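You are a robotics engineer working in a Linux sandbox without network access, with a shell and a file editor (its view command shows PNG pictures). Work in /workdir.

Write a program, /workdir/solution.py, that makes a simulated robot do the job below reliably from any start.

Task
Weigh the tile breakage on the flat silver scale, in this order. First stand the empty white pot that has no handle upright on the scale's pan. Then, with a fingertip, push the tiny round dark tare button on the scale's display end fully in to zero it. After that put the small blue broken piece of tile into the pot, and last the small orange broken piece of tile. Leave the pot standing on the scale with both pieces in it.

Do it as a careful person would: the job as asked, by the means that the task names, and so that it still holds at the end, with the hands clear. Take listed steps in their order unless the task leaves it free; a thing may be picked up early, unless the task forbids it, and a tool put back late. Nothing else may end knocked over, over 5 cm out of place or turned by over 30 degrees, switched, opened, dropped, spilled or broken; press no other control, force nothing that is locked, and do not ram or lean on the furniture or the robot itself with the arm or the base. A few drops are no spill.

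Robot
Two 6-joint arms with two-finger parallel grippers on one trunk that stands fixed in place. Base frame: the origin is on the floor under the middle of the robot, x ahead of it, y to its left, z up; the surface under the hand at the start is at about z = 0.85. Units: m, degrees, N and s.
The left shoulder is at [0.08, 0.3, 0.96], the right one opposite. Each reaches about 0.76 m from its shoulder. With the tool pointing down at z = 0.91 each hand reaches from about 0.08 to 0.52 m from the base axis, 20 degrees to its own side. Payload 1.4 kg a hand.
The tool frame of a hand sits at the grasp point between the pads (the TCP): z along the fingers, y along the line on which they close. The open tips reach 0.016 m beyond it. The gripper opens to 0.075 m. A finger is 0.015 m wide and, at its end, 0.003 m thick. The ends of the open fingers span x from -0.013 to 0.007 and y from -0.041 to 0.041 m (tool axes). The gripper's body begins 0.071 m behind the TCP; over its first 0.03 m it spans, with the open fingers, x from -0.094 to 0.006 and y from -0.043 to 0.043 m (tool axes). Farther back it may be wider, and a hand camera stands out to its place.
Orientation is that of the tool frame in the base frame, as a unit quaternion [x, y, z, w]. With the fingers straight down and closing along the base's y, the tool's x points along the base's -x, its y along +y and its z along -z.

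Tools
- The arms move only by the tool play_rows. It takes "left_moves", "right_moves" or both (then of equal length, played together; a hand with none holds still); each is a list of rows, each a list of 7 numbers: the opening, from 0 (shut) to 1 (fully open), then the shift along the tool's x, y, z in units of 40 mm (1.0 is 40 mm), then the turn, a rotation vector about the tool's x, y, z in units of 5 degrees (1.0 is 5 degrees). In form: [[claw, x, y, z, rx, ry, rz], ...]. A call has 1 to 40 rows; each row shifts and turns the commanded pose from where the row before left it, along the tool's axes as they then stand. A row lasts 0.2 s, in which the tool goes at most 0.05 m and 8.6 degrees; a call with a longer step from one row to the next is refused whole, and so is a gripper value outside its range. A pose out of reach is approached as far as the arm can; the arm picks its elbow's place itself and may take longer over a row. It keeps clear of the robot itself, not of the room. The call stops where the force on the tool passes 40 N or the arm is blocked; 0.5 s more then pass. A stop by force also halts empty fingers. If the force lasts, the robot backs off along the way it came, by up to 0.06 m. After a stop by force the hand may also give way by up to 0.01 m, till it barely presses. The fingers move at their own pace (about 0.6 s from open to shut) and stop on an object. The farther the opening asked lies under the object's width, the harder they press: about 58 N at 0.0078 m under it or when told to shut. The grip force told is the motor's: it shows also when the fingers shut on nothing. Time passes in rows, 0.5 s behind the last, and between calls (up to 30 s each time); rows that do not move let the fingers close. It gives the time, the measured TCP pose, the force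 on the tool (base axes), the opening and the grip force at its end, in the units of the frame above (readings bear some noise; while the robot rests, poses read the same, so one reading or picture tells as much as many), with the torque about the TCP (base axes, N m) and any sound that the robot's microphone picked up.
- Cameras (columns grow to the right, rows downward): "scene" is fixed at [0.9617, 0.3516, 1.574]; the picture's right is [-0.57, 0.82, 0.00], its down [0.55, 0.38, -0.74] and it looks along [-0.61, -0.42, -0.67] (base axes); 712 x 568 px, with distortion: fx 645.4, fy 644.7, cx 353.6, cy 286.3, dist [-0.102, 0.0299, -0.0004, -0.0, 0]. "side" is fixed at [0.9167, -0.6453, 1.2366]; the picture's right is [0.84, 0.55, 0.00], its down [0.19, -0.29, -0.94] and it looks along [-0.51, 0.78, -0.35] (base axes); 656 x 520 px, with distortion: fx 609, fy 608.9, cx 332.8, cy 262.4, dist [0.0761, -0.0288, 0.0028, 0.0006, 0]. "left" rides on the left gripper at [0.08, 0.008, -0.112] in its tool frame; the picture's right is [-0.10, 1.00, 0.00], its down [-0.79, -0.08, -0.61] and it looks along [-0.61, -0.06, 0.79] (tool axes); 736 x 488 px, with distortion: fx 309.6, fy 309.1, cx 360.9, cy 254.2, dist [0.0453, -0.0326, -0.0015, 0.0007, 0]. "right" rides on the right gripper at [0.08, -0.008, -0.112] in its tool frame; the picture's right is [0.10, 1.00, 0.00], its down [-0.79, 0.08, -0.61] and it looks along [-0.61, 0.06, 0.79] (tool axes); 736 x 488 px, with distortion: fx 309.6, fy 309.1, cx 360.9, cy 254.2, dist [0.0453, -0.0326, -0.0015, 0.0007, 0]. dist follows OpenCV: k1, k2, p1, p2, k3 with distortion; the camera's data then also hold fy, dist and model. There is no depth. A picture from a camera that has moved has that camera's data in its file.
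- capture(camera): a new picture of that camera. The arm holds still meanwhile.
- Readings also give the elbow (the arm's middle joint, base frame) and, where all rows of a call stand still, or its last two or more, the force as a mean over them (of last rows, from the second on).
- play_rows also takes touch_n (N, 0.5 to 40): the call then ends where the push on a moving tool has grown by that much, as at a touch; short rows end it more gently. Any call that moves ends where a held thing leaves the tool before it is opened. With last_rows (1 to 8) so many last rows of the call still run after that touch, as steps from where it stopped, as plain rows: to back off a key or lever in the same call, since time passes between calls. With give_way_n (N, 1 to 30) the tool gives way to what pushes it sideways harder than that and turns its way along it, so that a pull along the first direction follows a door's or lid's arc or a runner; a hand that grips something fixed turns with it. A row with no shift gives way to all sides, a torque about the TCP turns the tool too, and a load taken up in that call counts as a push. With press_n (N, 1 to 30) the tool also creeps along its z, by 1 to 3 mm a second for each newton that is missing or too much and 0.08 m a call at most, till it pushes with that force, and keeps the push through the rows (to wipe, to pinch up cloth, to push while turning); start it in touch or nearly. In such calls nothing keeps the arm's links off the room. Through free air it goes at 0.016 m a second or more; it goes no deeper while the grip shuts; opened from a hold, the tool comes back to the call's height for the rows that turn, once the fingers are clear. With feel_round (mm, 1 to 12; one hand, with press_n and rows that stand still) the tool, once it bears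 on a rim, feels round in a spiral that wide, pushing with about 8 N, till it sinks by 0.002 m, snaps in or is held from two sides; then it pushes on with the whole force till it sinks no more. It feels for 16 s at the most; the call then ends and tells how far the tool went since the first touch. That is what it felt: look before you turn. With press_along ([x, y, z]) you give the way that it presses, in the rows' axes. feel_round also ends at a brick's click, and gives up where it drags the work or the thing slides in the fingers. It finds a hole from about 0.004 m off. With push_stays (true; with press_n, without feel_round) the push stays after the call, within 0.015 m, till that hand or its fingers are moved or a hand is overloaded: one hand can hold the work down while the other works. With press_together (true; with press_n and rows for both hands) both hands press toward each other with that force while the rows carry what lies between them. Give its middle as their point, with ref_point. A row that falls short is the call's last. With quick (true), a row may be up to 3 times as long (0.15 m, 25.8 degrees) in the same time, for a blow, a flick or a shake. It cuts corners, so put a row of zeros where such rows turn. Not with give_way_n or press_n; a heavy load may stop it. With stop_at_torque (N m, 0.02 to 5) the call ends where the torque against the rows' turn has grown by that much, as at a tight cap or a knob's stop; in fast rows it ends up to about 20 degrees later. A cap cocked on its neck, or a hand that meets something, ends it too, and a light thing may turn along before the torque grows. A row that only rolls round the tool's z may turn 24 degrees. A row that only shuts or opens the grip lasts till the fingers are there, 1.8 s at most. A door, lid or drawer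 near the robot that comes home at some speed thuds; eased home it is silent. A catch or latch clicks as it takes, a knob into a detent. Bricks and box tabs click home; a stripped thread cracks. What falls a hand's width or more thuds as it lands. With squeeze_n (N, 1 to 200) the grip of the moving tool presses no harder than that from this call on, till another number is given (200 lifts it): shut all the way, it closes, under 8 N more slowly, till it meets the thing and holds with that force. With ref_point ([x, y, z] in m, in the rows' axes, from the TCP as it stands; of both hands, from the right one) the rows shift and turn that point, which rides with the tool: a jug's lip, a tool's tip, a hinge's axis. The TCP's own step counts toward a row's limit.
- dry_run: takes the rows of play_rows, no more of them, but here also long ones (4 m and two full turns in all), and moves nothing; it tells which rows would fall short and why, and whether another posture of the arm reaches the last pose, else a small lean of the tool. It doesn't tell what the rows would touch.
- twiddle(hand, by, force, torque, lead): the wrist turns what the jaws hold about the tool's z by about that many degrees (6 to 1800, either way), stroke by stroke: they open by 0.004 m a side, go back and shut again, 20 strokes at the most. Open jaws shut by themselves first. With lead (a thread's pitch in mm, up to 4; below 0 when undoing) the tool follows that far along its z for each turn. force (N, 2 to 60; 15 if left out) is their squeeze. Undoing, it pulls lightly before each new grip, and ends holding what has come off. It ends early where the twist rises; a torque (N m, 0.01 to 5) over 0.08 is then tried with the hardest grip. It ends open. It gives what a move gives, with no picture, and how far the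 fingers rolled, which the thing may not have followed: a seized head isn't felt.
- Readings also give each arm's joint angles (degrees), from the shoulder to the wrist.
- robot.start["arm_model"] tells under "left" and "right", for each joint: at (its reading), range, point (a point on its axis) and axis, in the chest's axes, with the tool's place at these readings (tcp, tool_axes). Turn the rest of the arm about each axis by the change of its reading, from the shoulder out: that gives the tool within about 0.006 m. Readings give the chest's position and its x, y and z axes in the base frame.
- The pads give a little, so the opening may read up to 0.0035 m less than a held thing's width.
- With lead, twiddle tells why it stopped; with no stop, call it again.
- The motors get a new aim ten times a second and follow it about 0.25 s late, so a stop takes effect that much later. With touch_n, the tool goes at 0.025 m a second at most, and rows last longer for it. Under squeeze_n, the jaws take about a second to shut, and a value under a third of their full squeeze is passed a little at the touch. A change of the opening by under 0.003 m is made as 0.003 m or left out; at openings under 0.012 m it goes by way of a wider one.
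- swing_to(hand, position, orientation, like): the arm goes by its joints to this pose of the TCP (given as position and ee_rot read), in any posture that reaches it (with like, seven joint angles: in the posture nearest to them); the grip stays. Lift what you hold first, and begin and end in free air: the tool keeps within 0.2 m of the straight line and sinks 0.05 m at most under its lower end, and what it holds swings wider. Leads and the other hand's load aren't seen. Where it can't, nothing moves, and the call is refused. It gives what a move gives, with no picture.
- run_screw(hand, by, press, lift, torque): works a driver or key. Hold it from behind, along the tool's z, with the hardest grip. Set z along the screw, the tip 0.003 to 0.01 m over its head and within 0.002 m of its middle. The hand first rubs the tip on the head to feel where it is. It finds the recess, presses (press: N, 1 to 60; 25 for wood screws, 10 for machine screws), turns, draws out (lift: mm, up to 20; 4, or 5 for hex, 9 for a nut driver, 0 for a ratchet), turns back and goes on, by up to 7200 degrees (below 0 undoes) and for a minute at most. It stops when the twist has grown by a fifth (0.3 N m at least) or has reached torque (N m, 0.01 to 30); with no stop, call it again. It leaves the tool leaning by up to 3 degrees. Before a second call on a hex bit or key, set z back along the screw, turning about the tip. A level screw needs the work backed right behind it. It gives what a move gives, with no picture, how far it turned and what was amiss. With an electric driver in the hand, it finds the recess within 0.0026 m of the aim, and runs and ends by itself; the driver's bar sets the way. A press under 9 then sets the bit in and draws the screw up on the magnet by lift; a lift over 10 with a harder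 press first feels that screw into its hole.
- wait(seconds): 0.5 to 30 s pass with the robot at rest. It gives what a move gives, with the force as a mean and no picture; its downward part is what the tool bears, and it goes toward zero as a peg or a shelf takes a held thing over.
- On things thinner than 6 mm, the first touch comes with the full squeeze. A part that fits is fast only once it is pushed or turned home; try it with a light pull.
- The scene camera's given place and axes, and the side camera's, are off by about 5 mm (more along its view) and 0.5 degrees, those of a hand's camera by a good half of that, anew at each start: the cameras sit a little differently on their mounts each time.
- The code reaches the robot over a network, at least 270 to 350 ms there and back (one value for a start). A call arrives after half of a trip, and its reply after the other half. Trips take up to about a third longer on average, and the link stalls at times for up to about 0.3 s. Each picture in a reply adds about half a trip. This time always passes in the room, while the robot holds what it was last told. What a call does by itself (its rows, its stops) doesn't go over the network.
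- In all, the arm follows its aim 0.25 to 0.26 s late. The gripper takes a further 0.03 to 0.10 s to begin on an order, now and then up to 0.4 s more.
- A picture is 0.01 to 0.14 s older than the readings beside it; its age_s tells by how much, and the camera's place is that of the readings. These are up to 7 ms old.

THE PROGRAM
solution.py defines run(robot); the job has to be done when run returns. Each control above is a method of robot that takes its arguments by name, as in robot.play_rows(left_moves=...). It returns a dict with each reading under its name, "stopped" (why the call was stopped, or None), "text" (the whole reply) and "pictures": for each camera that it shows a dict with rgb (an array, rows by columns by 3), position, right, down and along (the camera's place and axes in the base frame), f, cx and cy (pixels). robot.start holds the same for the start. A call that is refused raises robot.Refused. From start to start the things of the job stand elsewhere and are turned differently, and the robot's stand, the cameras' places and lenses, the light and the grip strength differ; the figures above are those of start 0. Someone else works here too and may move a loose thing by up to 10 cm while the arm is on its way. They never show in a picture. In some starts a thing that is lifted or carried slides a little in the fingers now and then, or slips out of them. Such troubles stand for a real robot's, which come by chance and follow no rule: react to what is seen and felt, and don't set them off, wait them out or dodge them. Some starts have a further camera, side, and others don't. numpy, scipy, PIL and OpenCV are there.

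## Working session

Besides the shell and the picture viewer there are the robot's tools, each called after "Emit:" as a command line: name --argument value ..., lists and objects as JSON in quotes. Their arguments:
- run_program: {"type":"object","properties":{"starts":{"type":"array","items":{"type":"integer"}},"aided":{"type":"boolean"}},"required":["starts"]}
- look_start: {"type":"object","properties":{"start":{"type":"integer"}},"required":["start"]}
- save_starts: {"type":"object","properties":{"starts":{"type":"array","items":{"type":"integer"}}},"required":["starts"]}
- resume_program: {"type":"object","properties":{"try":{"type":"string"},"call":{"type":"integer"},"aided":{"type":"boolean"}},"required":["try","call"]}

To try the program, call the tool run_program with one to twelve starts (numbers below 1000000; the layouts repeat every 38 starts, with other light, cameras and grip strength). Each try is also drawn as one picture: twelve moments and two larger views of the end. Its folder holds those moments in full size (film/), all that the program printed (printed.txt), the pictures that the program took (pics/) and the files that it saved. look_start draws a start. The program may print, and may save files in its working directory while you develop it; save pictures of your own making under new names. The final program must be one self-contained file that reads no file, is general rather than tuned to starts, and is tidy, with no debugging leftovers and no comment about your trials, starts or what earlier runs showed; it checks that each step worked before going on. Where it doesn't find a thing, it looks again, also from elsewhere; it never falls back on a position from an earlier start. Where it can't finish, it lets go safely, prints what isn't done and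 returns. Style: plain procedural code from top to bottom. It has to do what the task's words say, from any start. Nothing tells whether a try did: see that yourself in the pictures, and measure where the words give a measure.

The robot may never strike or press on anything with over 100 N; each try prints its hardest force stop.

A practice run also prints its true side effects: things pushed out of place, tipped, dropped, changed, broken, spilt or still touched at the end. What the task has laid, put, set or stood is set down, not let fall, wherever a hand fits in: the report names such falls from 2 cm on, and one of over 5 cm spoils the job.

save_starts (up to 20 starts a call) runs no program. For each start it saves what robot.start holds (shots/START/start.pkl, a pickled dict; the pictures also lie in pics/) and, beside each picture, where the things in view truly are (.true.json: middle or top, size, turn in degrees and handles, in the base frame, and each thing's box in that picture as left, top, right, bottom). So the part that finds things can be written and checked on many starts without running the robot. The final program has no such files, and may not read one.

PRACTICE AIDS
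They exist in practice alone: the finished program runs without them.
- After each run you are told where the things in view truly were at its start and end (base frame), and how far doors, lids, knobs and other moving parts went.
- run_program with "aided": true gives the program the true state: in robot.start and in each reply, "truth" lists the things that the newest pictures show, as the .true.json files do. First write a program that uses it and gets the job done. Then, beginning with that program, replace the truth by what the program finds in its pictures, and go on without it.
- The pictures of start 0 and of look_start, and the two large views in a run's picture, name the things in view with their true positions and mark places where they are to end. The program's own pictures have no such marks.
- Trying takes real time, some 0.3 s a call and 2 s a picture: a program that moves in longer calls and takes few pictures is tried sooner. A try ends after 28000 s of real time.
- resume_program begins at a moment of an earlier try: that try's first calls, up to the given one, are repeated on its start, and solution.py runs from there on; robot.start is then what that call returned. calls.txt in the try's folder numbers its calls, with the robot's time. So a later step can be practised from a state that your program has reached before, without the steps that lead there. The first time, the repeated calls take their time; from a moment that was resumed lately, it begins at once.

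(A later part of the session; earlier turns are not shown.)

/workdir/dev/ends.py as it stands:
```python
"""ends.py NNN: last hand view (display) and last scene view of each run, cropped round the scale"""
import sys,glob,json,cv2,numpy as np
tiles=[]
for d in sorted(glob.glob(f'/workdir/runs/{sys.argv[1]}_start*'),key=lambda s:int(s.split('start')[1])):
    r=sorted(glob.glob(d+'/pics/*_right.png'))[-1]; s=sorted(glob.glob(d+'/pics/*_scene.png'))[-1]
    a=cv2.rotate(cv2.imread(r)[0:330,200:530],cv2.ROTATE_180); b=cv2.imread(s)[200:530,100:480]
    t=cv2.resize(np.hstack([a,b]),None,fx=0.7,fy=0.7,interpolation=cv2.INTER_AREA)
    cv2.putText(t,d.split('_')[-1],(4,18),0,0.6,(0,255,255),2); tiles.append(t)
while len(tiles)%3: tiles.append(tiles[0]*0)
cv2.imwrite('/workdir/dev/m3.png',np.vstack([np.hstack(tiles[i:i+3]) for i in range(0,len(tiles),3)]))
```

View /workdir/dev/m3.png

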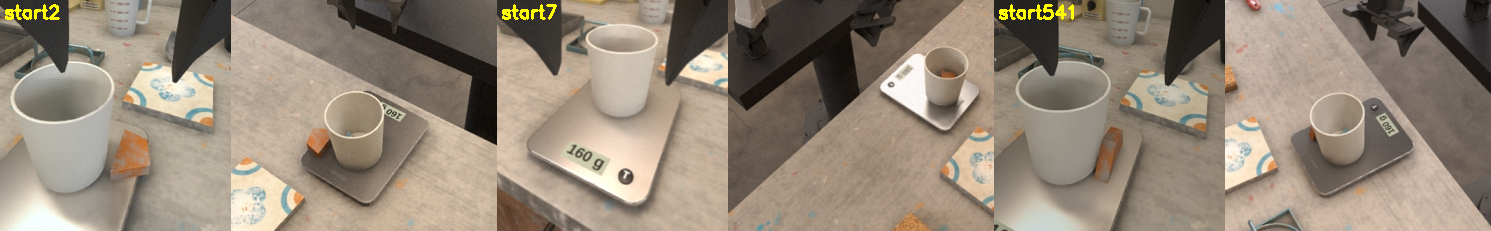

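Emit:
run_program --starts '[544,545,546,547,548,549,550,551,552,553,554,555]'

```text
start 544: the program ran to its end; ended at 225 s after 139 calls; force stops 0; side effects: none; picture: runs/033_start544/film.png
truly, at the start (base frame, m): mixing pot middle [0.465, 0.276, 0.908], turned 145.0 degrees; kitchen scale pan top [0.558, -0.05, 0.868], turned -90.0 degrees; kitchen scale tare button middle [0.454, -0.105, 0.869], slid to -0.0 (shut 0.0, open 0.002); broken tile piece middle [0.436, -0.236, 0.859], turned 21.0 degrees; broken tile piece middle [0.542, -0.298, 0.859], turned 68.0 degrees; kitchen scale middle [0.54, -0.05, 0.859], turned -90.0 degrees; sanding block middle [0.75, -0.37, 0.865], turned -5.0 degrees; cloth drawer middle [0.638, -0.07, 0.698], slid to 0.0 (shut 0.0, open 0.36); sample drawer middle [0.638, -0.54, 0.698], slid to 0.0 (shut 0.0, open 0.36); sponge middle [0.74, -0.5, 0.866]; flower tile middle [0.77, -0.15, 0.859], turned -92.0 degrees; tool drawer middle [0.638, 0.475, 0.698], slid to 0.0 (shut 0.0, open 0.36); paint brush middle [0.57, -0.7, 0.858], turned -85.0 degrees
truly, at the end (base frame, m): mixing pot middle [0.572, -0.049, 0.926], turned 115.0 degrees; kitchen scale pan top [0.558, -0.05, 0.868], turned -90.0 degrees; kitchen scale tare button middle [0.454, -0.105, 0.869], slid to -0.0 (shut 0.0, open 0.002); paint brush middle [0.57, -0.7, 0.858], turned -85.0 degrees
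truly, parts that move: kitchen scale tare button slides from 0 (shut) to 2 (open) mm: -0 at the start, -0 to 2 on the way, -0 at the end; cloth drawer slides from 0 (shut) to 360 (open) mm: 0 at the start, 0 to 0 on the way, 0 at the end; sample drawer slides from 0 (shut) to 360 (open) mm: 0 at the start, 0 to 0 on the way, 0 at the end; tool drawer slides from 0 (shut) to 360 (open) mm: 0 at the start, 0 to 0 on the way, 0 at the end

start 545: the program ran to its end; ended at 288 s after 149 calls; force stops 0; side effects: none; picture: runs/033_start545/film.png
truly, at the start (base frame, m): mixing pot middle [0.564, 0.131, 0.908], turned 149.0 degrees; kitchen scale pan top [0.508, -0.1, 0.868], turned -90.0 degrees; kitchen scale tare button middle [0.404, -0.155, 0.869], slid to -0.0 (shut 0.0, open 0.002); broken tile piece middle [0.424, -0.3, 0.859], turned -149.0 degrees; broken tile piece middle [0.461, -0.403, 0.859], turned 59.0 degrees; kitchen scale middle [0.49, -0.1, 0.859], turned -90.0 degrees; tool drawer middle [0.588, 0.425, 0.698], slid to 0.0 (shut 0.0, open 0.36); cloth drawer middle [0.588, -0.12, 0.698], slid to 0.0 (shut 0.0, open 0.36); sanding block middle [0.7, -0.42, 0.865], turned -5.0 degrees; flower tile middle [0.72, -0.2, 0.859], turned -92.0 degrees; hand mould middle [0.74, 0.27, 0.867], turned -90.0 degrees; unpressed blue-faced cake middle [0.72, 0.5, 0.863], turned -87.0 degrees; sponge middle [0.69, -0.55, 0.866]; sample drawer middle [0.588, -0.59, 0.698], slid to 0.0 (shut 0.0, open 0.36); ring stencil middle [0.73, 0.05, 0.883], turned -86.0 degrees
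truly, at the end (base frame, m): mixing pot middle [0.511, -0.099, 0.926], turned 124.0 degrees; kitchen scale pan top [0.508, -0.1, 0.868], turned -90.0 degrees; kitchen scale tare button middle [0.404, -0.155, 0.869], slid to -0.0 (shut 0.0, open 0.002); kitchen scale middle [0.49, -0.1, 0.859], turned -90.0 degrees; paint brush middle [0.52, -0.75, 0.858], turned -85.0 degrees
truly, parts that move: kitchen scale tare button slides from 0 (shut) to 2 (open) mm: -0 at the start, -0 to 2 on the way, -0 at the end; tool drawer slides from 0 (shut) to 360 (open) mm: 0 at the start, 0 to 0 on the way, 0 at the end; cloth drawer slides from 0 (shut) to 360 (open) mm: 0 at the start, 0 to 0 on the way, 0 at the end; sample drawer slides from 0 (shut) to 360 (open) mm: 0 at the start, 0 to 0 on the way, 0 at the end

start 546: the program ran to its end; ended at 221 s after 124 calls; force stops 0; side effects: none; picture: runs/033_start546/film.png
truly, at the start (base frame, m): mixing pot middle [0.501, 0.267, 0.908], turned 2.0 degrees; kitchen scale pan top [0.558, -0.05, 0.868], turned -90.0 degrees; kitchen scale tare button middle [0.454, -0.105, 0.869], slid to -0.0 (shut 0.0, open 0.002); broken tile piece middle [0.573, -0.257, 0.859], turned -1.0 degrees; broken tile piece middle [0.595, -0.342, 0.859], turned 120.0 degrees; kitchen scale middle [0.54, -0.05, 0.859], turned -90.0 degrees; sanding block middle [0.75, -0.37, 0.865], turned -5.0 degrees; cloth drawer middle [0.638, -0.07, 0.698], slid to 0.0 (shut 0.0, open 0.36); sample drawer middle [0.638, -0.54, 0.698], slid to 0.0 (shut 0.0, open 0.36); sponge middle [0.74, -0.5, 0.866]; flower tile middle [0.77, -0.15, 0.859], turned -92.0 degrees; tool drawer middle [0.638, 0.475, 0.698], slid to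 0.0 (shut 0.0, open 0.36); paint brush middle [0.57, -0.7, 0.858], turned -85.0 degrees
truly, at the end (base frame, m): mixing pot middle [0.563, -0.047, 0.926], turned -29.0 degrees; kitchen scale tare button middle [0.454, -0.105, 0.869], slid to -0.0 (shut 0.0, open 0.002); broken tile piece middle [0.559, -0.045, 0.881], turned 21.0 degrees; broken tile piece middle [0.564, -0.047, 0.899], turned -145.0 degrees; paint brush middle [0.57, -0.7, 0.858], turned -85.0 degrees
truly, parts that move: kitchen scale tare button slides from 0 (shut) to 2 (open) mm: -0 at the start, -0 to 2 on the way, -0 at the end; cloth drawer slides from 0 (shut) to 360 (open) mm: 0 at the start, 0 to 0 on the way, 0 at the end; sample drawer slides from 0 (shut) to 360 (open) mm: 0 at the start, 0 to 0 on the way, 0 at the end; tool drawer slides from 0 (shut) to 360 (open) mm: 0 at the start, 0 to 0 on the way, 0 at the end

start 547: the program ran to its end; ended at 230 s after 141 calls; force stops 0; side effects: none; picture: runs/033_start547/film.png
truly, at the start (base frame, m): mixing pot middle [0.534, 0.271, 0.908], turned -140.0 degrees; kitchen scale pan top [0.608, 0.0, 0.868], turned -90.0 degrees; kitchen scale tare button middle [0.504, -0.055, 0.869], slid to -0.0 (shut 0.0, open 0.002); broken tile piece middle [0.541, -0.135, 0.859], turned -170.0 degrees; broken tile piece middle [0.584, -0.307, 0.859], turned -165.0 degrees; kitchen scale middle [0.59, 0.0, 0.859], turned -90.0 degrees; sample drawer middle [0.688, -0.49, 0.698], slid to 0.0 (shut 0.0, open 0.36); sanding block middle [0.8, -0.32, 0.865], turned -5.0 degrees; sponge middle [0.79, -0.45, 0.866]; paint brush middle [0.62, -0.65, 0.858], turned -85.0 degrees; cloth drawer middle [0.688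, -0.02, 0.698], slid to 0.0 (shut 0.0, open 0.36)
truly, at the end (base frame, m): mixing pot middle [0.623, 0.013, 0.926], turned -160.0 degrees; kitchen scale tare button middle [0.504, -0.055, 0.869], slid to -0.0 (shut 0.0, open 0.002); broken tile piece middle [0.637, 0.002, 0.899], turned -146.0 degrees; paint brush middle [0.62, -0.65, 0.858], turned -85.0 degrees
truly, parts that move: kitchen scale tare button slides from 0 (shut) to 2 (open) mm: -0 at the start, -0 to 2 on the way, -0 at the end; sample drawer slides from 0 (shut) to 360 (open) mm: 0 at the start, 0 to 0 on the way, 0 at the end; cloth drawer slides from 0 (shut) to 360 (open) mm: 0 at the start, 0 to 0 on the way, 0 at the end; tool drawer slides from 0 (shut) to 360 (open) mm: 0 at the start, 0 to 0 on the way, 0 at the end

start 548: the program ran to its end; ended at 221 s after 127 calls; force stops 0; side effects: none; picture: runs/033_start548/film.png
truly, at the start (base frame, m): mixing pot middle [0.582, 0.15, 0.908], turned -30.0 degrees; kitchen scale pan top [0.558, -0.05, 0.868], turned -90.0 degrees; kitchen scale tare button middle [0.454, -0.105, 0.869], slid to -0.0 (shut 0.0, open 0.002); broken tile piece middle [0.479, -0.213, 0.859], turned 83.0 degrees; broken tile piece middle [0.628, -0.28, 0.859], turned -168.0 degrees; kitchen scale middle [0.54, -0.05, 0.859], turned -90.0 degrees; tool drawer middle [0.638, 0.475, 0.698], slid to 0.0 (shut 0.0, open 0.36); sanding block middle [0.75, -0.37, 0.865], turned -5.0 degrees; cloth drawer middle [0.638, -0.07, 0.698], slid to 0.0 (shut 0.0, open 0.36); sample drawer middle [0.638, -0.54, 0.698], slid to 0.0 (shut 0.0, open 0.36); hand mould middle [0.79, 0.32, 0.867], turned -90.0 degrees; sponge middle [0.74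, -0.5, 0.866]; flower tile middle [0.77, -0.15, 0.859], turned -92.0 degrees; ring stencil middle [0.78, 0.1, 0.883], turned -86.0 degrees; paint brush middle [0.57, -0.7, 0.858], turned -85.0 degrees; unpressed blue-faced cake middle [0.77, 0.55, 0.863], turned -87.0 degrees
truly, at the end (base frame, m): mixing pot middle [0.562, -0.044, 0.926], turned -50.0 degrees; kitchen scale pan top [0.558, -0.05, 0.868], turned -90.0 degrees; kitchen scale tare button middle [0.454, -0.105, 0.869], slid to -0.0 (shut 0.0, open 0.002); broken tile piece middle [0.569, -0.043, 0.899], turned -125.0 degrees; paint brush middle [0.57, -0.7, 0.858], turned -85.0 degrees
truly, parts that move: kitchen scale tare button slides from 0 (shut) to 2 (open) mm: -0 at the start, -0 to 2 on the way, -0 at the end; tool drawer slides from 0 (shut) to 360 (open) mm: 0 at the start, 0 to 0 on the way, 0 at the end; cloth drawer slides from 0 (shut) to 360 (open) mm: 0 at the start, 0 to 0 on the way, 0 at the end; sample drawer slides from 0 (shut) to 360 (open) mm: 0 at the start, 0 to 0 on the way, 0 at the end

start 549: the program ran to its end; ended at 217 s after 126 calls; force stops 0; side effects: none; picture: runs/033_start549/film.png
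truly, at the start (base frame, m): mixing pot middle [0.523, 0.214, 0.908], turned -88.0 degrees; kitchen scale pan top [0.608, -0.05, 0.868], turned -90.0 degrees; kitchen scale tare button middle [0.504, -0.105, 0.869], slid to -0.0 (shut 0.0, open 0.002); broken tile piece middle [0.531, -0.297, 0.859], turned -132.0 degrees; broken tile piece middle [0.688, -0.308, 0.859], turned 30.0 degrees; kitchen scale middle [0.59, -0.05, 0.859], turned -90.0 degrees; sanding block middle [0.8, -0.37, 0.865], turned -5.0 degrees; cloth drawer middle [0.688, -0.07, 0.698], slid to 0.0 (shut 0.0, open 0.36); sample drawer middle [0.688, -0.54, 0.698], slid to 0.0 (shut 0.0, open 0.36); sponge middle [0.79, -0.5, 0.866]; flower tile middle [0.82, -0.15, 0.859], turned -92.0 degrees
truly, at the end (base frame, m): mixing pot middle [0.616, -0.047, 0.926], turned -113.0 degrees; kitchen scale pan top [0.608, -0.05, 0.868], turned -90.0 degrees; kitchen scale tare button middle [0.504, -0.105, 0.869], slid to -0.0 (shut 0.0, open 0.002)
truly, parts that move: kitchen scale tare button slides from 0 (shut) to 2 (open) mm: -0 at the start, -0 to 2 on the way, -0 at the end; cloth drawer slides from 0 (shut) to 360 (open) mm: 0 at the start, 0 to 0 on the way, 0 at the end; sample drawer slides from 0 (shut) to 360 (open) mm: 0 at the start, 0 to 0 on the way, 0 at the end; tool drawer slides from 0 (shut) to 360 (open) mm: 0 at the start, 0 to 0 on the way, 0 at the end

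start 550: the program ran to its end; ended at 249 s after 148 calls; force stops 0; side effects: none; picture: runs/033_start550/film.png
truly, at the start (base frame, m): mixing pot middle [0.612, 0.123, 0.908], turned -118.0 degrees; kitchen scale pan top [0.558, -0.05, 0.868], turned -90.0 degrees; kitchen scale tare button middle [0.454, -0.105, 0.869], slid to -0.0 (shut 0.0, open 0.002); broken tile piece middle [0.508, -0.18, 0.859], turned -10.0 degrees; broken tile piece middle [0.627, -0.317, 0.859], turned 3.0 degrees; kitchen scale middle [0.54, -0.05, 0.859], turned -90.0 degrees; tool drawer middle [0.638, 0.475, 0.698], slid to 0.0 (shut 0.0, open 0.36); sanding block middle [0.75, -0.37, 0.865], turned -5.0 degrees; cloth drawer middle [0.638, -0.07, 0.698], slid to 0.0 (shut 0.0, open 0.36); sample drawer middle [0.638, -0.54, 0.698], slid to 0.0 (shut 0.0, open 0.36); hand mould middle [0.79, 0.32, 0.867], turned -90.0 degrees; sponge middle [0.74, -0.5, 0.866]; flower tile middle [0.77, -0.15, 0.859], turned -92.0 degrees; ring stencil middle [0.78, 0.1, 0.883], turned -86.0 degrees; paint brush middle [0.57, -0.7, 0.858], turned -85.0 degrees; unpressed blue-faced cake middle [0.77, 0.55, 0.863], turned -87.0 degrees
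truly, at the end (base frame, m): mixing pot middle [0.568, -0.049, 0.926], turned -147.0 degrees; kitchen scale tare button middle [0.454, -0.105, 0.869], slid to -0.0 (shut 0.0, open 0.002); paint brush middle [0.57, -0.7, 0.858], turned -85.0 degrees
truly, parts that move: kitchen scale tare button slides from 0 (shut) to 2 (open) mm: -0 at the start, -0 to 2 on the way, -0 at the end; tool drawer slides from 0 (shut) to 360 (open) mm: 0 at the start, 0 to 0 on the way, 0 at the end; cloth drawer slides from 0 (shut) to 360 (open) mm: 0 at the start, 0 to 0 on the way, 0 at the end; sample drawer slides from 0 (shut) to 360 (open) mm: 0 at the start, 0 to 0 on the way, 0 at the end
Setback: the pot is no longer where it was

start 551: the program ran to its end; ended at 241 s after 138 calls; force stops 0; side effects: none; picture: runs/033_start551/film.png
truly, at the start (base frame, m): mixing pot middle [0.596, 0.229, 0.908], turned -69.0 degrees; kitchen scale pan top [0.608, -0.05, 0.868], turned -90.0 degrees; kitchen scale tare button middle [0.504, -0.105, 0.869], slid to -0.0 (shut 0.0, open 0.002); broken tile piece middle [0.578, -0.252, 0.859], turned 180.0 degrees; broken tile piece middle [0.688, -0.262, 0.859], turned 158.0 degrees; kitchen scale middle [0.59, -0.05, 0.859], turned -90.0 degrees; tool drawer middle [0.688, 0.475, 0.698], slid to 0.0 (shut 0.0, open 0.36); sanding block middle [0.8, -0.37, 0.865], turned -5.0 degrees; cloth drawer middle [0.688, -0.07, 0.698], slid to 0.0 (shut 0.0, open 0.36); sample drawer middle [0.688, -0.54, 0.698], slid to 0.0 (shut 0.0, open 0.36); sponge middle [0.79, -0.5, 0.866]; hand mould middle [0.84, 0.32, 0.867], turned -90.0 degrees; flower tile middle [0.82, -0.15, 0.859], turned -92.0 degrees
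truly, at the end (base frame, m): mixing pot middle [0.617, -0.046, 0.926], turned -93.0 degrees; kitchen scale tare button middle [0.504, -0.105, 0.869], slid to -0.0 (shut 0.0, open 0.002); broken tile piece middle [0.628, -0.054, 0.881], turned -152.0 degrees; broken tile piece middle [0.613, -0.044, 0.899], turned -142.0 degrees
truly, parts that move: kitchen scale tare button slides from 0 (shut) to 2 (open) mm: -0 at the start, -0 to 2 on the way, -0 at the end; tool drawer slides from 0 (shut) to 360 (open) mm: 0 at the start, 0 to 0 on the way, 0 at the end; cloth drawer slides from 0 (shut) to 360 (open) mm: 0 at the start, 0 to 0 on the way, 0 at the end; sample drawer slides from 0 (shut) to 360 (open) mm: 0 at the start, 0 to 0 on the way, 0 at the end

start 552: the program ran to its end; ended at 239 s after 136 calls; force stops 0; side effects: none; picture: runs/033_start552/film.png
truly, at the start (base frame, m): mixing pot middle [0.429, 0.293, 0.908], turned 4.0 degrees; kitchen scale pan top [0.508, 0.0, 0.868], turned -90.0 degrees; kitchen scale tare button middle [0.404, -0.055, 0.869], slid to -0.0 (shut 0.0, open 0.002); broken tile piece middle [0.395, -0.174, 0.859], turned -107.0 degrees; broken tile piece middle [0.54, -0.219, 0.859], turned -145.0 degrees; hand mould middle [0.74, 0.37, 0.867], turned -90.0 degrees; ring stencil middle [0.73, 0.15, 0.883], turned -86.0 degrees; kitchen scale middle [0.49, 0.0, 0.859], turned -90.0 degrees; sanding block middle [0.7, -0.32, 0.865], turned -5.0 degrees; sample drawer middle [0.588, -0.49, 0.698], slid to 0.0 (shut 0.0, open 0.36); sponge middle [0.69, -0.45, 0.866]; paint brush middle [0.52, -0.65, 0.858], turned -85.0 degrees; unpressed blue-faced cake middle [0.72, 0.6, 0.863],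 turned -87.0 degrees; cloth drawer middle [0.588, -0.02, 0.698], slid to 0.0 (shut 0.0, open 0.36); flower tile middle [0.72, -0.1, 0.859], turned -92.0 degrees
truly, at the end (base frame, m): mixing pot middle [0.509, 0.003, 0.926], turned -15.0 degrees; kitchen scale pan top [0.508, 0.0, 0.868], turned -90.0 degrees; kitchen scale tare button middle [0.404, -0.055, 0.869], slid to -0.0 (shut 0.0, open 0.002); broken tile piece middle [0.506, -0.005, 0.899], turned -151.0 degrees; paint brush middle [0.52, -0.65, 0.858], turned -85.0 degrees
truly, parts that move: kitchen scale tare button slides from 0 (shut) to 2 (open) mm: -0 at the start, -0 to 2 on the way, -0 at the end; sample drawer slides from 0 (shut) to 360 (open) mm: 0 at the start, 0 to 0 on the way, 0 at the end; cloth drawer slides from 0 (shut) to 360 (open) mm: 0 at the start, 0 to 0 on the way, 0 at the end; tool drawer slides from 0 (shut) to 360 (open) mm: 0 at the start, 0 to 0 on the way, 0 at the end
Setback: the pot is no longer where it was

start 553: the program ran to its end; ended at 310 s after 181 calls; force stops 0; side effects: none; picture: runs/033_start553/film.png
truly, at the start (base frame, m): mixing pot middle [0.47, 0.301, 0.908], turned -158.0 degrees; kitchen scale pan top [0.558, 0.0, 0.868], turned -90.0 degrees; kitchen scale tare button middle [0.454, -0.055, 0.869], slid to -0.0 (shut 0.0, open 0.002); broken tile piece middle [0.435, -0.158, 0.859], turned -94.0 degrees; broken tile piece middle [0.514, -0.271, 0.859], turned 90.0 degrees; kitchen scale middle [0.54, 0.0, 0.859], turned -90.0 degrees; sanding block middle [0.75, -0.32, 0.865], turned -5.0 degrees; sample drawer middle [0.638, -0.49, 0.698], slid to 0.0 (shut 0.0, open 0.36); sponge middle [0.74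, -0.45, 0.866]; paint brush middle [0.57, -0.65, 0.858], turned -85.0 degrees; cloth drawer middle [0.638, -0.02, 0.698], slid to 0.0 (shut 0.0, open 0.36); flower tile middle [0.77, -0.1, 0.859], turned -92.0 degrees; tool drawer middle [0.638, 0.525, 0.698], slid to 0.0 (shut 0.0, open 0.36)
truly, at the end (base frame, m): mixing pot middle [0.567, 0.007, 0.926], turned 167.0 degrees; kitchen scale tare button middle [0.454, -0.055, 0.869], slid to -0.0 (shut 0.0, open 0.002); broken tile piece middle [0.568, 0.007, 0.881], turned -154.0 degrees; broken tile piece middle [0.572, 0.006, 0.899], turned 48.0 degrees; paint brush middle [0.57, -0.65, 0.858], turned -85.0 degrees
truly, parts that move: kitchen scale tare button slides from 0 (shut) to 2 (open) mm: -0 at the start, -0 to 2 on the way, -0 at the end; sample drawer slides from 0 (shut) to 360 (open) mm: 0 at the start, 0 to 0 on the way, 0 at the end; cloth drawer slides from 0 (shut) to 360 (open) mm: 0 at the start, 0 to 0 on the way, 0 at the end; tool drawer slides from 0 (shut) to 360 (open) mm: 0 at the start, 0 to 0 on the way, 0 at the end
Setback: the pot is no longer where it was

start 554: the program ran to its end; ended at 226 s after 128 calls; force stops 0; side effects: none; picture: runs/033_start554/film.png
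truly, at the start (base frame, m): mixing pot middle [0.446, 0.213, 0.908], turned -167.0 degrees; kitchen scale pan top [0.508, -0.05, 0.868], turned -90.0 degrees; kitchen scale tare button middle [0.404, -0.105, 0.869], slid to -0.0 (shut 0.0, open 0.002); broken tile piece middle [0.442, -0.202, 0.859], turned 103.0 degrees; broken tile piece middle [0.506, -0.361, 0.859], turned -29.0 degrees; hand mould middle [0.74, 0.32, 0.867], turned -90.0 degrees; kitchen scale middle [0.49, -0.05, 0.859], turned -90.0 degrees; ring stencil middle [0.73, 0.1, 0.883], turned -86.0 degrees; sanding block middle [0.7, -0.37, 0.865], turned -5.0 degrees; unpressed blue-faced cake middle [0.72, 0.55, 0.863], turned -87.0 degrees; cloth drawer middle [0.588, -0.07, 0.698], slid to 0.0 (shut 0.0, open 0.36); sponge middle [0.69, -0.5, 0.866]; sample drawer middle [0.588, -0.54, 0.698], slid to 0.0 (shut 0.0, open 0.36); flower tile middle [0.72, -0.15, 0.859], turned -92.0 degrees; paint brush middle [0.52, -0.7, 0.858], turned -85.0 degrees
truly, at the end (base frame, m): mixing pot middle [0.513, -0.049, 0.926], turned 165.0 degrees; kitchen scale pan top [0.508, -0.05, 0.868], turned -90.0 degrees; kitchen scale tare button middle [0.404, -0.105, 0.869], slid to -0.0 (shut 0.0, open 0.002); broken tile piece middle [0.508, -0.047, 0.899], turned 27.0 degrees; paint brush middle [0.52, -0.7, 0.858], turned -85.0 degrees
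truly, parts that move: kitchen scale tare button slides from 0 (shut) to 2 (open) mm: -0 at the start, -0 to 2 on the way, -0 at the end; cloth drawer slides from 0 (shut) to 360 (open) mm: 0 at the start, 0 to 0 on the way, 0 at the end; sample drawer slides from 0 (shut) to 360 (open) mm: 0 at the start, 0 to 0 on the way, 0 at the end; tool drawer slides from 0 (shut) to 360 (open) mm: 0 at the start, 0 to 0 on the way, 0 at the end

start 555: the program ran to its end; ended at 211 s after 121 calls; force stops 0; side effects: none; picture: runs/033_start555/film.png
truly, at the start (base frame, m): mixing pot middle [0.51, 0.237, 0.908], turned -65.0 degrees; kitchen scale pan top [0.558, -0.05, 0.868], turned -90.0 degrees; kitchen scale tare button middle [0.454, -0.105, 0.869], slid to -0.0 (shut 0.0, open 0.002); broken tile piece middle [0.573, -0.195, 0.859], turned -80.0 degrees; broken tile piece middle [0.644, -0.293, 0.859], turned -67.0 degrees; kitchen scale middle [0.54, -0.05, 0.859], turned -90.0 degrees; sanding block middle [0.75, -0.37, 0.865], turned -5.0 degrees; cloth drawer middle [0.638, -0.07, 0.698], slid to 0.0 (shut 0.0, open 0.36); sample drawer middle [0.638, -0.54, 0.698], slid to 0.0 (shut 0.0, open 0.36); sponge middle [0.74, -0.5, 0.866]; flower tile middle [0.77, -0.15, 0.859], turned -92.0 degrees; tool drawer middle [0.638, 0.475, 0.698], slid to 0.0 (shut 0.0, open 0.36); paint brush middle [0.57, -0.7, 0.858], turned -85.0 degrees
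truly, at the end (base frame, m): mixing pot middle [0.561, -0.044, 0.926], turned -94.0 degrees; kitchen scale tare button middle [0.454, -0.105, 0.869], slid to -0.0 (shut 0.0, open 0.002); broken tile piece middle [0.572, -0.044, 0.899], turned -92.0 degrees; paint brush middle [0.57, -0.7, 0.858], turned -85.0 degrees
truly, parts that move: kitchen scale tare button slides from 0 (shut) to 2 (open) mm: -0 at the start, -0 to 2 on the way, -0 at the end; cloth drawer slides from 0 (shut) to 360 (open) mm: 0 at the start, 0 to 0 on the way, 0 at the end; sample drawer slides from 0 (shut) to 360 (open) mm: 0 at the start, 0 to 0 on the way, 0 at the end; tool drawer slides from 0 (shut) to 360 (open) mm: 0 at the start, 0 to 0 on the way, 0 at the end
```

```bash
cd /workdir && python3 dev/ends.py 033 && cp dev/m3.png dev/ends_033.png; cat dev/potmoves.py | head -40
```

```text
"""potmoves.py PATTERN: where the left camera shows the pot on each look from above, in runs with a pot setback"""
import sys,glob,json,cv2,numpy as np
sys.path.insert(0,'/workdir/dev')
from lib import load_src
G=load_src()
pot=G['make_thing']('pot',[G['make_shape'](G['pot_outline'],G['arc'](0*G['UP'],0.052)[:-1])],G['POT_HEIGHT'],0.003,1)
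for d in sorted(glob.glob(f'/workdir/runs/{sys.argv[1]}')):
    if 'pot is no longer' not in open(d+'/printed.txt').read(): continue
    out=[]
    for f in sorted(glob.glob(d+'/pics/*_left.png'))[1:]:
        j=json.load(open(f[:-4]+'.json')); j['rgb']=cv2.imread(f)[...,::-1].copy()
        v=G['make_view'](j); v.tool=(v.position,None)
        cells=np.array([[x,y,0.85] for x in(0.43,0.62) for y in(0.1,0.3)])
        p,q,_=G['best_first'](G['search'](v,pot,cells,2))[0]
        out.append(f'{f[-12:-9]}:({p[0]*100:.0f},{p[1]*100:.0f})' if q>0.5 else f[-12:-9]+':-')
    print(d[-3:],*out)
```

Emit:
run_program --starts '[556,557,558,559,560,561,562,563,564,565,566,567]'

```text
start 556: the program ran to its end; ended at 220 s after 137 calls; force stops 0; side effects: none; picture: runs/034_start556/film.png
truly, at the start (base frame, m): mixing pot middle [0.507, 0.268, 0.908], turned 38.0 degrees; kitchen scale pan top [0.558, 0.0, 0.868], turned -90.0 degrees; kitchen scale tare button middle [0.454, -0.055, 0.869], slid to -0.0 (shut 0.0, open 0.002); broken tile piece middle [0.456, -0.143, 0.859], turned -1.0 degrees; broken tile piece middle [0.601, -0.192, 0.859], turned -2.0 degrees; kitchen scale middle [0.54, 0.0, 0.859], turned -90.0 degrees; sanding block middle [0.75, -0.32, 0.865], turned -5.0 degrees; sample drawer middle [0.638, -0.49, 0.698], slid to 0.0 (shut 0.0, open 0.36); sponge middle [0.74, -0.45, 0.866]; paint brush middle [0.57, -0.65, 0.858], turned -85.0 degrees; cloth drawer middle [0.638, -0.02, 0.698], slid to 0.0 (shut 0.0, open 0.36); flower tile middle [0.77, -0.1, 0.859], turned -92.0 degrees; tool drawer middle [0.638, 0.525, 0.698], slid to 0.0 (shut 0.0, open 0.36)
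truly, at the end (base frame, m): mixing pot middle [0.563, 0.006, 0.926], turned 11.0 degrees; kitchen scale tare button middle [0.454, -0.055, 0.869], slid to -0.0 (shut 0.0, open 0.002); broken tile piece middle [0.56, 0.008, 0.899], turned 34.0 degrees; paint brush middle [0.57, -0.65, 0.858], turned -85.0 degrees
truly, parts that move: kitchen scale tare button slides from 0 (shut) to 2 (open) mm: -0 at the start, -0 to 2 on the way, -0 at the end; sample drawer slides from 0 (shut) to 360 (open) mm: 0 at the start, 0 to 0 on the way, 0 at the end; cloth drawer slides from 0 (shut) to 360 (open) mm: 0 at the start, 0 to 0 on the way, 0 at the end; tool drawer slides from 0 (shut) to 360 (open) mm: 0 at the start, 0 to 0 on the way, 0 at the end

start 557: the program ran to its end; ended at 267 s after 157 calls; force stops 0; side effects: none; picture: runs/034_start557/film.png
truly, at the start (base frame, m): mixing pot middle [0.508, 0.264, 0.908], turned 137.0 degrees; kitchen scale pan top [0.558, 0.0, 0.868], turned -90.0 degrees; kitchen scale tare button middle [0.454, -0.055, 0.869], slid to -0.0 (shut 0.0, open 0.002); broken tile piece middle [0.499, -0.164, 0.859], turned -86.0 degrees; broken tile piece middle [0.614, -0.248, 0.859], turned -19.0 degrees; kitchen scale middle [0.54, 0.0, 0.859], turned -90.0 degrees; sanding block middle [0.75, -0.32, 0.865], turned -5.0 degrees; sample drawer middle [0.638, -0.49, 0.698], slid to 0.0 (shut 0.0, open 0.36); sponge middle [0.74, -0.45, 0.866]; paint brush middle [0.57, -0.65, 0.858], turned -85.0 degrees; cloth drawer middle [0.638, -0.02, 0.698], slid to 0.0 (shut 0.0, open 0.36); flower tile middle [0.77, -0.1, 0.859], turned -92.0 degrees; tool drawer middle [0.638, 0.525, 0.698], slid to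 0.0 (shut 0.0, open 0.36)
truly, at the end (base frame, m): mixing pot middle [0.564, 0.002, 0.926], turned 125.0 degrees; kitchen scale pan top [0.558, 0.0, 0.868], turned -90.0 degrees; kitchen scale tare button middle [0.454, -0.055, 0.869], slid to -0.0 (shut 0.0, open 0.002); broken tile piece middle [0.568, -0.001, 0.881], turned -156.0 degrees; broken tile piece middle [0.56, 0.003, 0.899], turned 32.0 degrees; paint brush middle [0.57, -0.65, 0.858], turned -85.0 degrees
truly, parts that move: kitchen scale tare button slides from 0 (shut) to 2 (open) mm: -0 at the start, -0 to 2 on the way, -0 at the end; sample drawer slides from 0 (shut) to 360 (open) mm: 0 at the start, 0 to 0 on the way, 0 at the end; cloth drawer slides from 0 (shut) to 360 (open) mm: 0 at the start, 0 to 0 on the way, 0 at the end; tool drawer slides from 0 (shut) to 360 (open) mm: 0 at the start, 0 to 0 on the way, 0 at the end
Setback: the pot is not to be seen in the hand

start 558: the program ran to its end; ended at 216 s after 122 calls; force stops 0; side effects: none; picture: runs/034_start558/film.png
truly, at the start (base frame, m): mixing pot middle [0.588, 0.158, 0.908], turned 56.0 degrees; kitchen scale pan top [0.558, -0.05, 0.868], turned -90.0 degrees; kitchen scale tare button middle [0.454, -0.105, 0.869], slid to -0.0 (shut 0.0, open 0.002); broken tile piece middle [0.573, -0.216, 0.859], turned -153.0 degrees; broken tile piece middle [0.632, -0.301, 0.859], turned 168.0 degrees; kitchen scale middle [0.54, -0.05, 0.859], turned -90.0 degrees; tool drawer middle [0.638, 0.475, 0.698], slid to 0.0 (shut 0.0, open 0.36); sanding block middle [0.75, -0.37, 0.865], turned -5.0 degrees; cloth drawer middle [0.638, -0.07, 0.698], slid to 0.0 (shut 0.0, open 0.36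); sample drawer middle [0.638, -0.54, 0.698], slid to 0.0 (shut 0.0, open 0.36); hand mould middle [0.79, 0.32, 0.867], turned -90.0 degrees; sponge middle [0.74, -0.5, 0.866]; flower tile middle [0.77, -0.15, 0.859], turned -92.0 degrees; ring stencil middle [0.78, 0.1, 0.883], turned -86.0 degrees; paint brush middle [0.57, -0.7, 0.858], turned -85.0 degrees; unpressed blue-faced cake middle [0.77, 0.55, 0.863], turned -87.0 degrees
truly, at the end (base frame, m): mixing pot middle [0.566, -0.048, 0.926], turned 34.0 degrees; kitchen scale tare button middle [0.454, -0.105, 0.869], slid to -0.0 (shut 0.0, open 0.002); paint brush middle [0.57, -0.7, 0.858], turned -85.0 degrees
truly, parts that move: kitchen scale tare button slides from 0 (shut) to 2 (open) mm: -0 at the start, -0 to 2 on the way, -0 at the end; tool drawer slides from 0 (shut) to 360 (open) mm: 0 at the start, 0 to 0 on the way, 0 at the end; cloth drawer slides from 0 (shut) to 360 (open) mm: 0 at the start, 0 to 0 on the way, 0 at the end; sample drawer slides from 0 (shut) to 360 (open) mm: 0 at the start, 0 to 0 on the way, 0 at the end

start 559: the program ran to its end; ended at 217 s after 131 calls; force stops 0; side effects: none; picture: runs/034_start559/film.png
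truly, at the start (base frame, m): mixing pot middle [0.529, 0.113, 0.908], turned 6.0 degrees; kitchen scale pan top [0.558, -0.05, 0.868], turned -90.0 degrees; kitchen scale tare button middle [0.454, -0.105, 0.869], slid to -0.0 (shut 0.0, open 0.002); broken tile piece middle [0.44, -0.292, 0.859], turned -164.0 degrees; broken tile piece middle [0.554, -0.353, 0.859], turned -144.0 degrees; kitchen scale middle [0.54, -0.05, 0.859], turned -90.0 degrees; tool drawer middle [0.638, 0.475, 0.698], slid to 0.0 (shut 0.0, open 0.36); sanding block middle [0.75, -0.37, 0.865], turned -5.0 degrees; cloth drawer middle [0.638, -0.07, 0.698], slid to 0.0 (shut 0.0, open 0.36); sample drawer middle [0.638, -0.54, 0.698], slid to 0.0 (shut 0.0, open 0.36); hand mould middle [0.79, 0.32, 0.867], turned -90.0 degrees; sponge middle [0.74, -0.5, 0.866]; flower tile middle [0.77, -0.15, 0.859], turned -92.0 degrees; ring stencil middle [0.78, 0.1, 0.883], turned -86.0 degrees; paint brush middle [0.57, -0.7, 0.858], turned -85.0 degrees; unpressed blue-faced cake middle [0.77, 0.55, 0.863], turned -87.0 degrees
truly, at the end (base frame, m): mixing pot middle [0.567, -0.052, 0.926], turned -5.0 degrees; kitchen scale pan top [0.558, -0.05, 0.868], turned -90.0 degrees; kitchen scale tare button middle [0.454, -0.105, 0.869], slid to -0.0 (shut 0.0, open 0.002); paint brush middle [0.57, -0.7, 0.858], turned -85.0 degrees
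truly, parts that move: kitchen scale tare button slides from 0 (shut) to 2 (open) mm: -0 at the start, -0 to 2 on the way, -0 at the end; tool drawer slides from 0 (shut) to 360 (open) mm: 0 at the start, 0 to 0 on the way, 0 at the end; cloth drawer slides from 0 (shut) to 360 (open) mm: 0 at the start, 0 to 0 on the way, 0 at the end; sample drawer slides from 0 (shut) to 360 (open) mm: 0 at the start, 0 to 0 on the way, 0 at the end

start 560: the program ran to its end; ended at 209 s after 127 calls; force stops 0; side effects: none; picture: runs/034_start560/film.png
truly, at the start (base frame, m): mixing pot middle [0.512, 0.228, 0.908], turned 13.0 degrees; kitchen scale pan top [0.558, 0.0, 0.868], turned -90.0 degrees; kitchen scale tare button middle [0.454, -0.055, 0.869], slid to -0.0 (shut 0.0, open 0.002); broken tile piece middle [0.509, -0.149, 0.859], turned 18.0 degrees; broken tile piece middle [0.554, -0.26, 0.859], turned -17.0 degrees; kitchen scale middle [0.54, 0.0, 0.859], turned -90.0 degrees; sanding block middle [0.75, -0.32, 0.865], turned -5.0 degrees; sample drawer middle [0.638, -0.49, 0.698], slid to 0.0 (shut 0.0, open 0.36); sponge middle [0.74, -0.45, 0.866]; paint brush middle [0.57, -0.65, 0.858], turned -85.0 degrees; cloth drawer middle [0.638, -0.02, 0.698], slid to 0.0 (shut 0.0, open 0.36); flower tile middle [0.77, -0.1, 0.859], turned -92.0 degrees; tool drawer middle [0.638, 0.525, 0.698], slid to 0.0 (shut 0.0, open 0.36)
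truly, at the end (base frame, m): mixing pot middle [0.568, 0.0, 0.926], turned -9.0 degrees; kitchen scale pan top [0.558, 0.0, 0.868], turned -90.0 degrees; kitchen scale tare button middle [0.454, -0.055, 0.869], slid to -0.0 (shut 0.0, open 0.002); broken tile piece middle [0.573, 0.0, 0.899], turned 22.0 degrees; paint brush middle [0.57, -0.65, 0.858], turned -85.0 degrees
truly, parts that move: kitchen scale tare button slides from 0 (shut) to 2 (open) mm: -0 at the start, -0 to 2 on the way, -0 at the end; sample drawer slides from 0 (shut) to 360 (open) mm: 0 at the start, 0 to 0 on the way, 0 at the end; cloth drawer slides from 0 (shut) to 360 (open) mm: 0 at the start, 0 to 0 on the way, 0 at the end; tool drawer slides from 0 (shut) to 360 (open) mm: 0 at the start, 0 to 0 on the way, 0 at the end

start 561: the program ran to its end; ended at 210 s after 120 calls; force stops 0; side effects: none; picture: runs/034_start561/film.png
truly, at the start (base frame, m): mixing pot middle [0.467, 0.214, 0.908], turned 137.0 degrees; kitchen scale pan top [0.558, -0.05, 0.868], turned -90.0 degrees; kitchen scale tare button middle [0.454, -0.105, 0.869], slid to -0.0 (shut 0.0, open 0.002); broken tile piece middle [0.509, -0.199, 0.859], turned -112.0 degrees; broken tile piece middle [0.605, -0.368, 0.859], turned 99.0 degrees; kitchen scale middle [0.54, -0.05, 0.859], turned -90.0 degrees; sanding block middle [0.75, -0.37, 0.865], turned -5.0 degrees; cloth drawer middle [0.638, -0.07, 0.698], slid to 0.0 (shut 0.0, open 0.36); sample drawer middle [0.638, -0.54, 0.698], slid to 0.0 (shut 0.0, open 0.36); sponge middle [0.74, -0.5, 0.866]; flower tile middle [0.77, -0.15, 0.859], turned -92.0 degrees; tool drawer middle [0.638, 0.475, 0.698], slid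 to 0.0 (shut 0.0, open 0.36); paint brush middle [0.57, -0.7, 0.858], turned -85.0 degrees
truly, at the end (base frame, m): mixing pot middle [0.565, -0.049, 0.926], turned 111.0 degrees; kitchen scale pan top [0.558, -0.05, 0.868], turned -90.0 degrees; kitchen scale tare button middle [0.454, -0.105, 0.869], slid to -0.0 (shut 0.0, open 0.002); broken tile piece middle [0.566, -0.05, 0.899], turned -170.0 degrees; paint brush middle [0.57, -0.7, 0.858], turned -85.0 degrees
truly, parts that move: kitchen scale tare button slides from 0 (shut) to 2 (open) mm: -0 at the start, -0 to 2 on the way, -0 at the end; cloth drawer slides from 0 (shut) to 360 (open) mm: 0 at the start, 0 to 0 on the way, 0 at the end; sample drawer slides from 0 (shut) to 360 (open) mm: 0 at the start, 0 to 0 on the way, 0 at the end; tool drawer slides from 0 (shut) to 360 (open) mm: 0 at the start, 0 to 0 on the way, 0 at the end

start 562: the program ran to its end; ended at 212 s after 122 calls; force stops 0; side effects: none; picture: runs/034_start562/film.png
truly, at the start (base frame, m): mixing pot middle [0.453, 0.28, 0.908], turned -97.0 degrees; kitchen scale pan top [0.508, -0.05, 0.868], turned -90.0 degrees; kitchen scale tare button middle [0.404, -0.105, 0.869], slid to -0.0 (shut 0.0, open 0.002); broken tile piece middle [0.42, -0.18, 0.859], turned -174.0 degrees; broken tile piece middle [0.543, -0.344, 0.859], turned -100.0 degrees; kitchen scale middle [0.49, -0.05, 0.859], turned -90.0 degrees; sanding block middle [0.7, -0.37, 0.865], turned -5.0 degrees; tool drawer middle [0.588, 0.475, 0.698], slid to 0.0 (shut 0.0, open 0.36); sponge middle [0.69, -0.5, 0.866]; cloth drawer middle [0.588, -0.07, 0.698], slid to 0.0 (shut 0.0, open 0.36); sample drawer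 middle [0.588, -0.54, 0.698], slid to 0.0 (shut 0.0, open 0.36); flower tile middle [0.72, -0.15, 0.859], turned -92.0 degrees; unpressed blue-faced cake middle [0.72, 0.55, 0.863], turned -87.0 degrees; paint brush middle [0.52, -0.7, 0.858], turned -85.0 degrees; hand mould middle [0.74, 0.32, 0.867], turned -90.0 degrees
truly, at the end (base frame, m): mixing pot middle [0.51, -0.049, 0.926], turned -133.0 degrees; kitchen scale tare button middle [0.404, -0.105, 0.869], slid to -0.0 (shut 0.0, open 0.002); paint brush middle [0.52, -0.7, 0.858], turned -85.0 degrees
truly, parts that move: kitchen scale tare button slides from 0 (shut) to 2 (open) mm: -0 at the start, -0 to 2 on the way, -0 at the end; tool drawer slides from 0 (shut) to 360 (open) mm: 0 at the start, 0 to 0 on the way, 0 at the end; cloth drawer slides from 0 (shut) to 360 (open) mm: 0 at the start, 0 to 0 on the way, 0 at the end; sample drawer slides from 0 (shut) to 360 (open) mm: 0 at the start, 0 to 0 on the way, 0 at the end

start 563: the program ran to its end; ended at 224 s after 126 calls; force stops 0; side effects: none; picture: runs/034_start563/film.png
truly, at the start (base frame, m): mixing pot middle [0.59, 0.167, 0.908], turned -103.0 degrees; kitchen scale pan top [0.608, -0.1, 0.868], turned -90.0 degrees; kitchen scale tare button middle [0.504, -0.155, 0.869], slid to -0.0 (shut 0.0, open 0.002); broken tile piece middle [0.552, -0.265, 0.859], turned -151.0 degrees; broken tile piece middle [0.613, -0.372, 0.859], turned -76.0 degrees; kitchen scale middle [0.59, -0.1, 0.859], turned -90.0 degrees; tool drawer middle [0.688, 0.425, 0.698], slid to 0.0 (shut 0.0, open 0.36); cloth drawer middle [0.688, -0.12, 0.698], slid to 0.0 (shut 0.0, open 0.36); sanding block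 middle [0.8, -0.42, 0.865], turned -5.0 degrees; flower tile middle [0.82, -0.2, 0.859], turned -92.0 degrees; hand mould middle [0.84, 0.27, 0.867], turned -90.0 degrees
truly, at the end (base frame, m): mixing pot middle [0.615, -0.097, 0.926], turned -134.0 degrees; kitchen scale pan top [0.608, -0.1, 0.868], turned -90.0 degrees; kitchen scale tare button middle [0.504, -0.155, 0.869], slid to -0.0 (shut 0.0, open 0.002); broken tile piece middle [0.61, -0.092, 0.899], turned 8.0 degrees
truly, parts that move: kitchen scale tare button slides from 0 (shut) to 2 (open) mm: -0 at the start, -0 to 2 on the way, -0 at the end; tool drawer slides from 0 (shut) to 360 (open) mm: 0 at the start, 0 to 0 on the way, 0 at the end; cloth drawer slides from 0 (shut) to 360 (open) mm: 0 at the start, 0 to 0 on the way, 0 at the end; sample drawer slides from 0 (shut) to 360 (open) mm: 0 at the start, 0 to 0 on the way, 0 at the end

start 564: the program ran to its end; ended at 223 s after 128 calls; force stops 0; side effects: none; picture: runs/034_start564/film.png
truly, at the start (base frame, m): mixing pot middle [0.606, 0.139, 0.908], turned -152.0 degrees; kitchen scale pan top [0.608, -0.05, 0.868], turned -90.0 degrees; kitchen scale tare button middle [0.504, -0.105, 0.869], slid to -0.0 (shut 0.0, open 0.002); broken tile piece middle [0.49, -0.249, 0.859], turned -169.0 degrees; broken tile piece middle [0.631, -0.301, 0.859], turned -57.0 degrees; kitchen scale middle [0.59, -0.05, 0.859], turned -90.0 degrees; tool drawer middle [0.688, 0.475, 0.698], slid to 0.0 (shut 0.0, open 0.36); sanding block middle [0.8, -0.37, 0.865], turned -5.0 degrees; cloth drawer middle [0.688, -0.07, 0.698], slid to 0.0 (shut 0.0, open 0.36); sample drawer middle [0.688, -0.54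, 0.698], slid to 0.0 (shut 0.0, open 0.36); sponge middle [0.79, -0.5, 0.866]; hand mould middle [0.84, 0.32, 0.867], turned -90.0 degrees; flower tile middle [0.82, -0.15, 0.859], turned -92.0 degrees
truly, at the end (base frame, m): mixing pot middle [0.614, -0.042, 0.926], turned -173.0 degrees; kitchen scale pan top [0.608, -0.05, 0.868], turned -90.0 degrees; kitchen scale tare button middle [0.504, -0.105, 0.869], slid to -0.0 (shut 0.0, open 0.002)
truly, parts that move: kitchen scale tare button slides from 0 (shut) to 2 (open) mm: -0 at the start, -0 to 2 on the way, -0 at the end; tool drawer slides from 0 (shut) to 360 (open) mm: 0 at the start, 0 to 0 on the way, 0 at the end; cloth drawer slides from 0 (shut) to 360 (open) mm: 0 at the start, 0 to 0 on the way, 0 at the end; sample drawer slides from 0 (shut) to 360 (open) mm: 0 at the start, 0 to 0 on the way, 0 at the end

start 565: the program ran to its end; ended at 220 s after 123 calls; force stops 0; side effects: none; picture: runs/034_start565/film.png
truly, at the start (base frame, m): mixing pot middle [0.512, 0.29, 0.908], turned -58.0 degrees; kitchen scale pan top [0.558, -0.05, 0.868], turned -90.0 degrees; kitchen scale tare button middle [0.454, -0.105, 0.869], slid to -0.0 (shut 0.0, open 0.002); broken tile piece middle [0.456, -0.206, 0.859], turned -121.0 degrees; broken tile piece middle [0.63, -0.331, 0.859], turned 176.0 degrees; kitchen scale middle [0.54, -0.05, 0.859], turned -90.0 degrees; sanding block middle [0.75, -0.37, 0.865], turned -5.0 degrees; cloth drawer middle [0.638, -0.07, 0.698], slid to 0.0 (shut 0.0, open 0.36); sample drawer middle [0.638, -0.54, 0.698], slid to 0.0 (shut 0.0, open 0.36); sponge middle [0.74, -0.5, 0.866]; flower tile middle [0.77, -0.15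, 0.859], turned -92.0 degrees; tool drawer middle [0.638, 0.475, 0.698], slid to 0.0 (shut 0.0, open 0.36); paint brush middle [0.57, -0.7, 0.858], turned -85.0 degrees
truly, at the end (base frame, m): mixing pot middle [0.561, -0.048, 0.926], turned -93.0 degrees; kitchen scale pan top [0.558, -0.05, 0.868], turned -90.0 degrees; kitchen scale tare button middle [0.454, -0.105, 0.869], slid to -0.0 (shut 0.0, open 0.002); paint brush middle [0.57, -0.7, 0.858], turned -85.0 degrees
truly, parts that move: kitchen scale tare button slides from 0 (shut) to 2 (open) mm: -0 at the start, -0 to 2 on the way, -0 at the end; cloth drawer slides from 0 (shut) to 360 (open) mm: 0 at the start, 0 to 0 on the way, 0 at the end; sample drawer slides from 0 (shut) to 360 (open) mm: 0 at the start, 0 to 0 on the way, 0 at the end; tool drawer slides from 0 (shut) to 360 (open) mm: 0 at the start, 0 to 0 on the way, 0 at the end

start 566: the program ran to its end; ended at 228 s after 128 calls; force stops 0; side effects: none; picture: runs/034_start566/film.png
truly, at the start (base frame, m): mixing pot middle [0.509, 0.261, 0.908], turned 8.0 degrees; kitchen scale pan top [0.558, 0.0, 0.868], turned -90.0 degrees; kitchen scale tare button middle [0.454, -0.055, 0.869], slid to -0.0 (shut 0.0, open 0.002); broken tile piece middle [0.512, -0.168, 0.859], turned -76.0 degrees; broken tile piece middle [0.526, -0.31, 0.859], turned -93.0 degrees; kitchen scale middle [0.54, 0.0, 0.859], turned -90.0 degrees; sanding block middle [0.75, -0.32, 0.865], turned -5.0 degrees; sample drawer middle [0.638, -0.49, 0.698], slid to 0.0 (shut 0.0, open 0.36); sponge middle [0.74, -0.45, 0.866]; paint brush middle [0.57, -0.65, 0.858], turned -85.0 degrees; cloth drawer middle [0.638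, -0.02, 0.698], slid to 0.0 (shut 0.0, open 0.36); flower tile middle [0.77, -0.1, 0.859], turned -92.0 degrees; tool drawer middle [0.638, 0.525, 0.698], slid to 0.0 (shut 0.0, open 0.36)
truly, at the end (base frame, m): mixing pot middle [0.567, 0.006, 0.926], turned -5.0 degrees; kitchen scale tare button middle [0.454, -0.055, 0.869], slid to -0.0 (shut 0.0, open 0.002); broken tile piece middle [0.572, 0.007, 0.899], turned 25.0 degrees; paint brush middle [0.57, -0.65, 0.858], turned -85.0 degrees
truly, parts that move: kitchen scale tare button slides from 0 (shut) to 2 (open) mm: -0 at the start, -0 to 2 on the way, -0 at the end; sample drawer slides from 0 (shut) to 360 (open) mm: 0 at the start, 0 to 0 on the way, 0 at the end; cloth drawer slides from 0 (shut) to 360 (open) mm: 0 at the start, 0 to 0 on the way, 0 at the end; tool drawer slides from 0 (shut) to 360 (open) mm: 0 at the start, 0 to 0 on the way, 0 at the end

start 567: the program ran to its end; ended at 219 s after 135 calls; force stops 0; side effects: none; picture: runs/034_start567/film.png
truly, at the start (base frame, m): mixing pot middle [0.503, 0.227, 0.908], turned -173.0 degrees; kitchen scale pan top [0.558, 0.0, 0.868], turned -90.0 degrees; kitchen scale tare button middle [0.454, -0.055, 0.869], slid to -0.0 (shut 0.0, open 0.002); broken tile piece middle [0.491, -0.146, 0.859], turned -161.0 degrees; broken tile piece middle [0.63, -0.296, 0.859], turned 46.0 degrees; kitchen scale middle [0.54, 0.0, 0.859], turned -90.0 degrees; sanding block middle [0.75, -0.32, 0.865], turned -5.0 degrees; sample drawer middle [0.638, -0.49, 0.698], slid to 0.0 (shut 0.0, open 0.36); sponge middle [0.74, -0.45, 0.866]; paint brush middle [0.57, -0.65, 0.858], turned -85.0 degrees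; cloth drawer middle [0.638, -0.02, 0.698], slid to 0.0 (shut 0.0, open 0.36); flower tile middle [0.77, -0.1, 0.859], turned -92.0 degrees; tool drawer middle [0.638, 0.525, 0.698], slid to 0.0 (shut 0.0, open 0.36)
truly, at the end (base frame, m): mixing pot middle [0.565, 0.003, 0.926], turned 163.0 degrees; kitchen scale pan top [0.558, 0.0, 0.868], turned -90.0 degrees; kitchen scale tare button middle [0.454, -0.055, 0.869], slid to -0.0 (shut 0.0, open 0.002); broken tile piece middle [0.561, 0.004, 0.899], turned 31.0 degrees; paint brush middle [0.57, -0.65, 0.858], turned -85.0 degrees
truly, parts that move: kitchen scale tare button slides from 0 (shut) to 2 (open) mm: -0 at the start, -0 to 2 on the way, -0 at the end; sample drawer slides from 0 (shut) to 360 (open) mm: 0 at the start, 0 to 0 on the way, 0 at the end; cloth drawer slides from 0 (shut) to 360 (open) mm: 0 at the start, 0 to 0 on the way, 0 at the end; tool drawer slides from 0 (shut) to 360 (open) mm: 0 at the start, 0 to 0 on the way, 0 at the end
```

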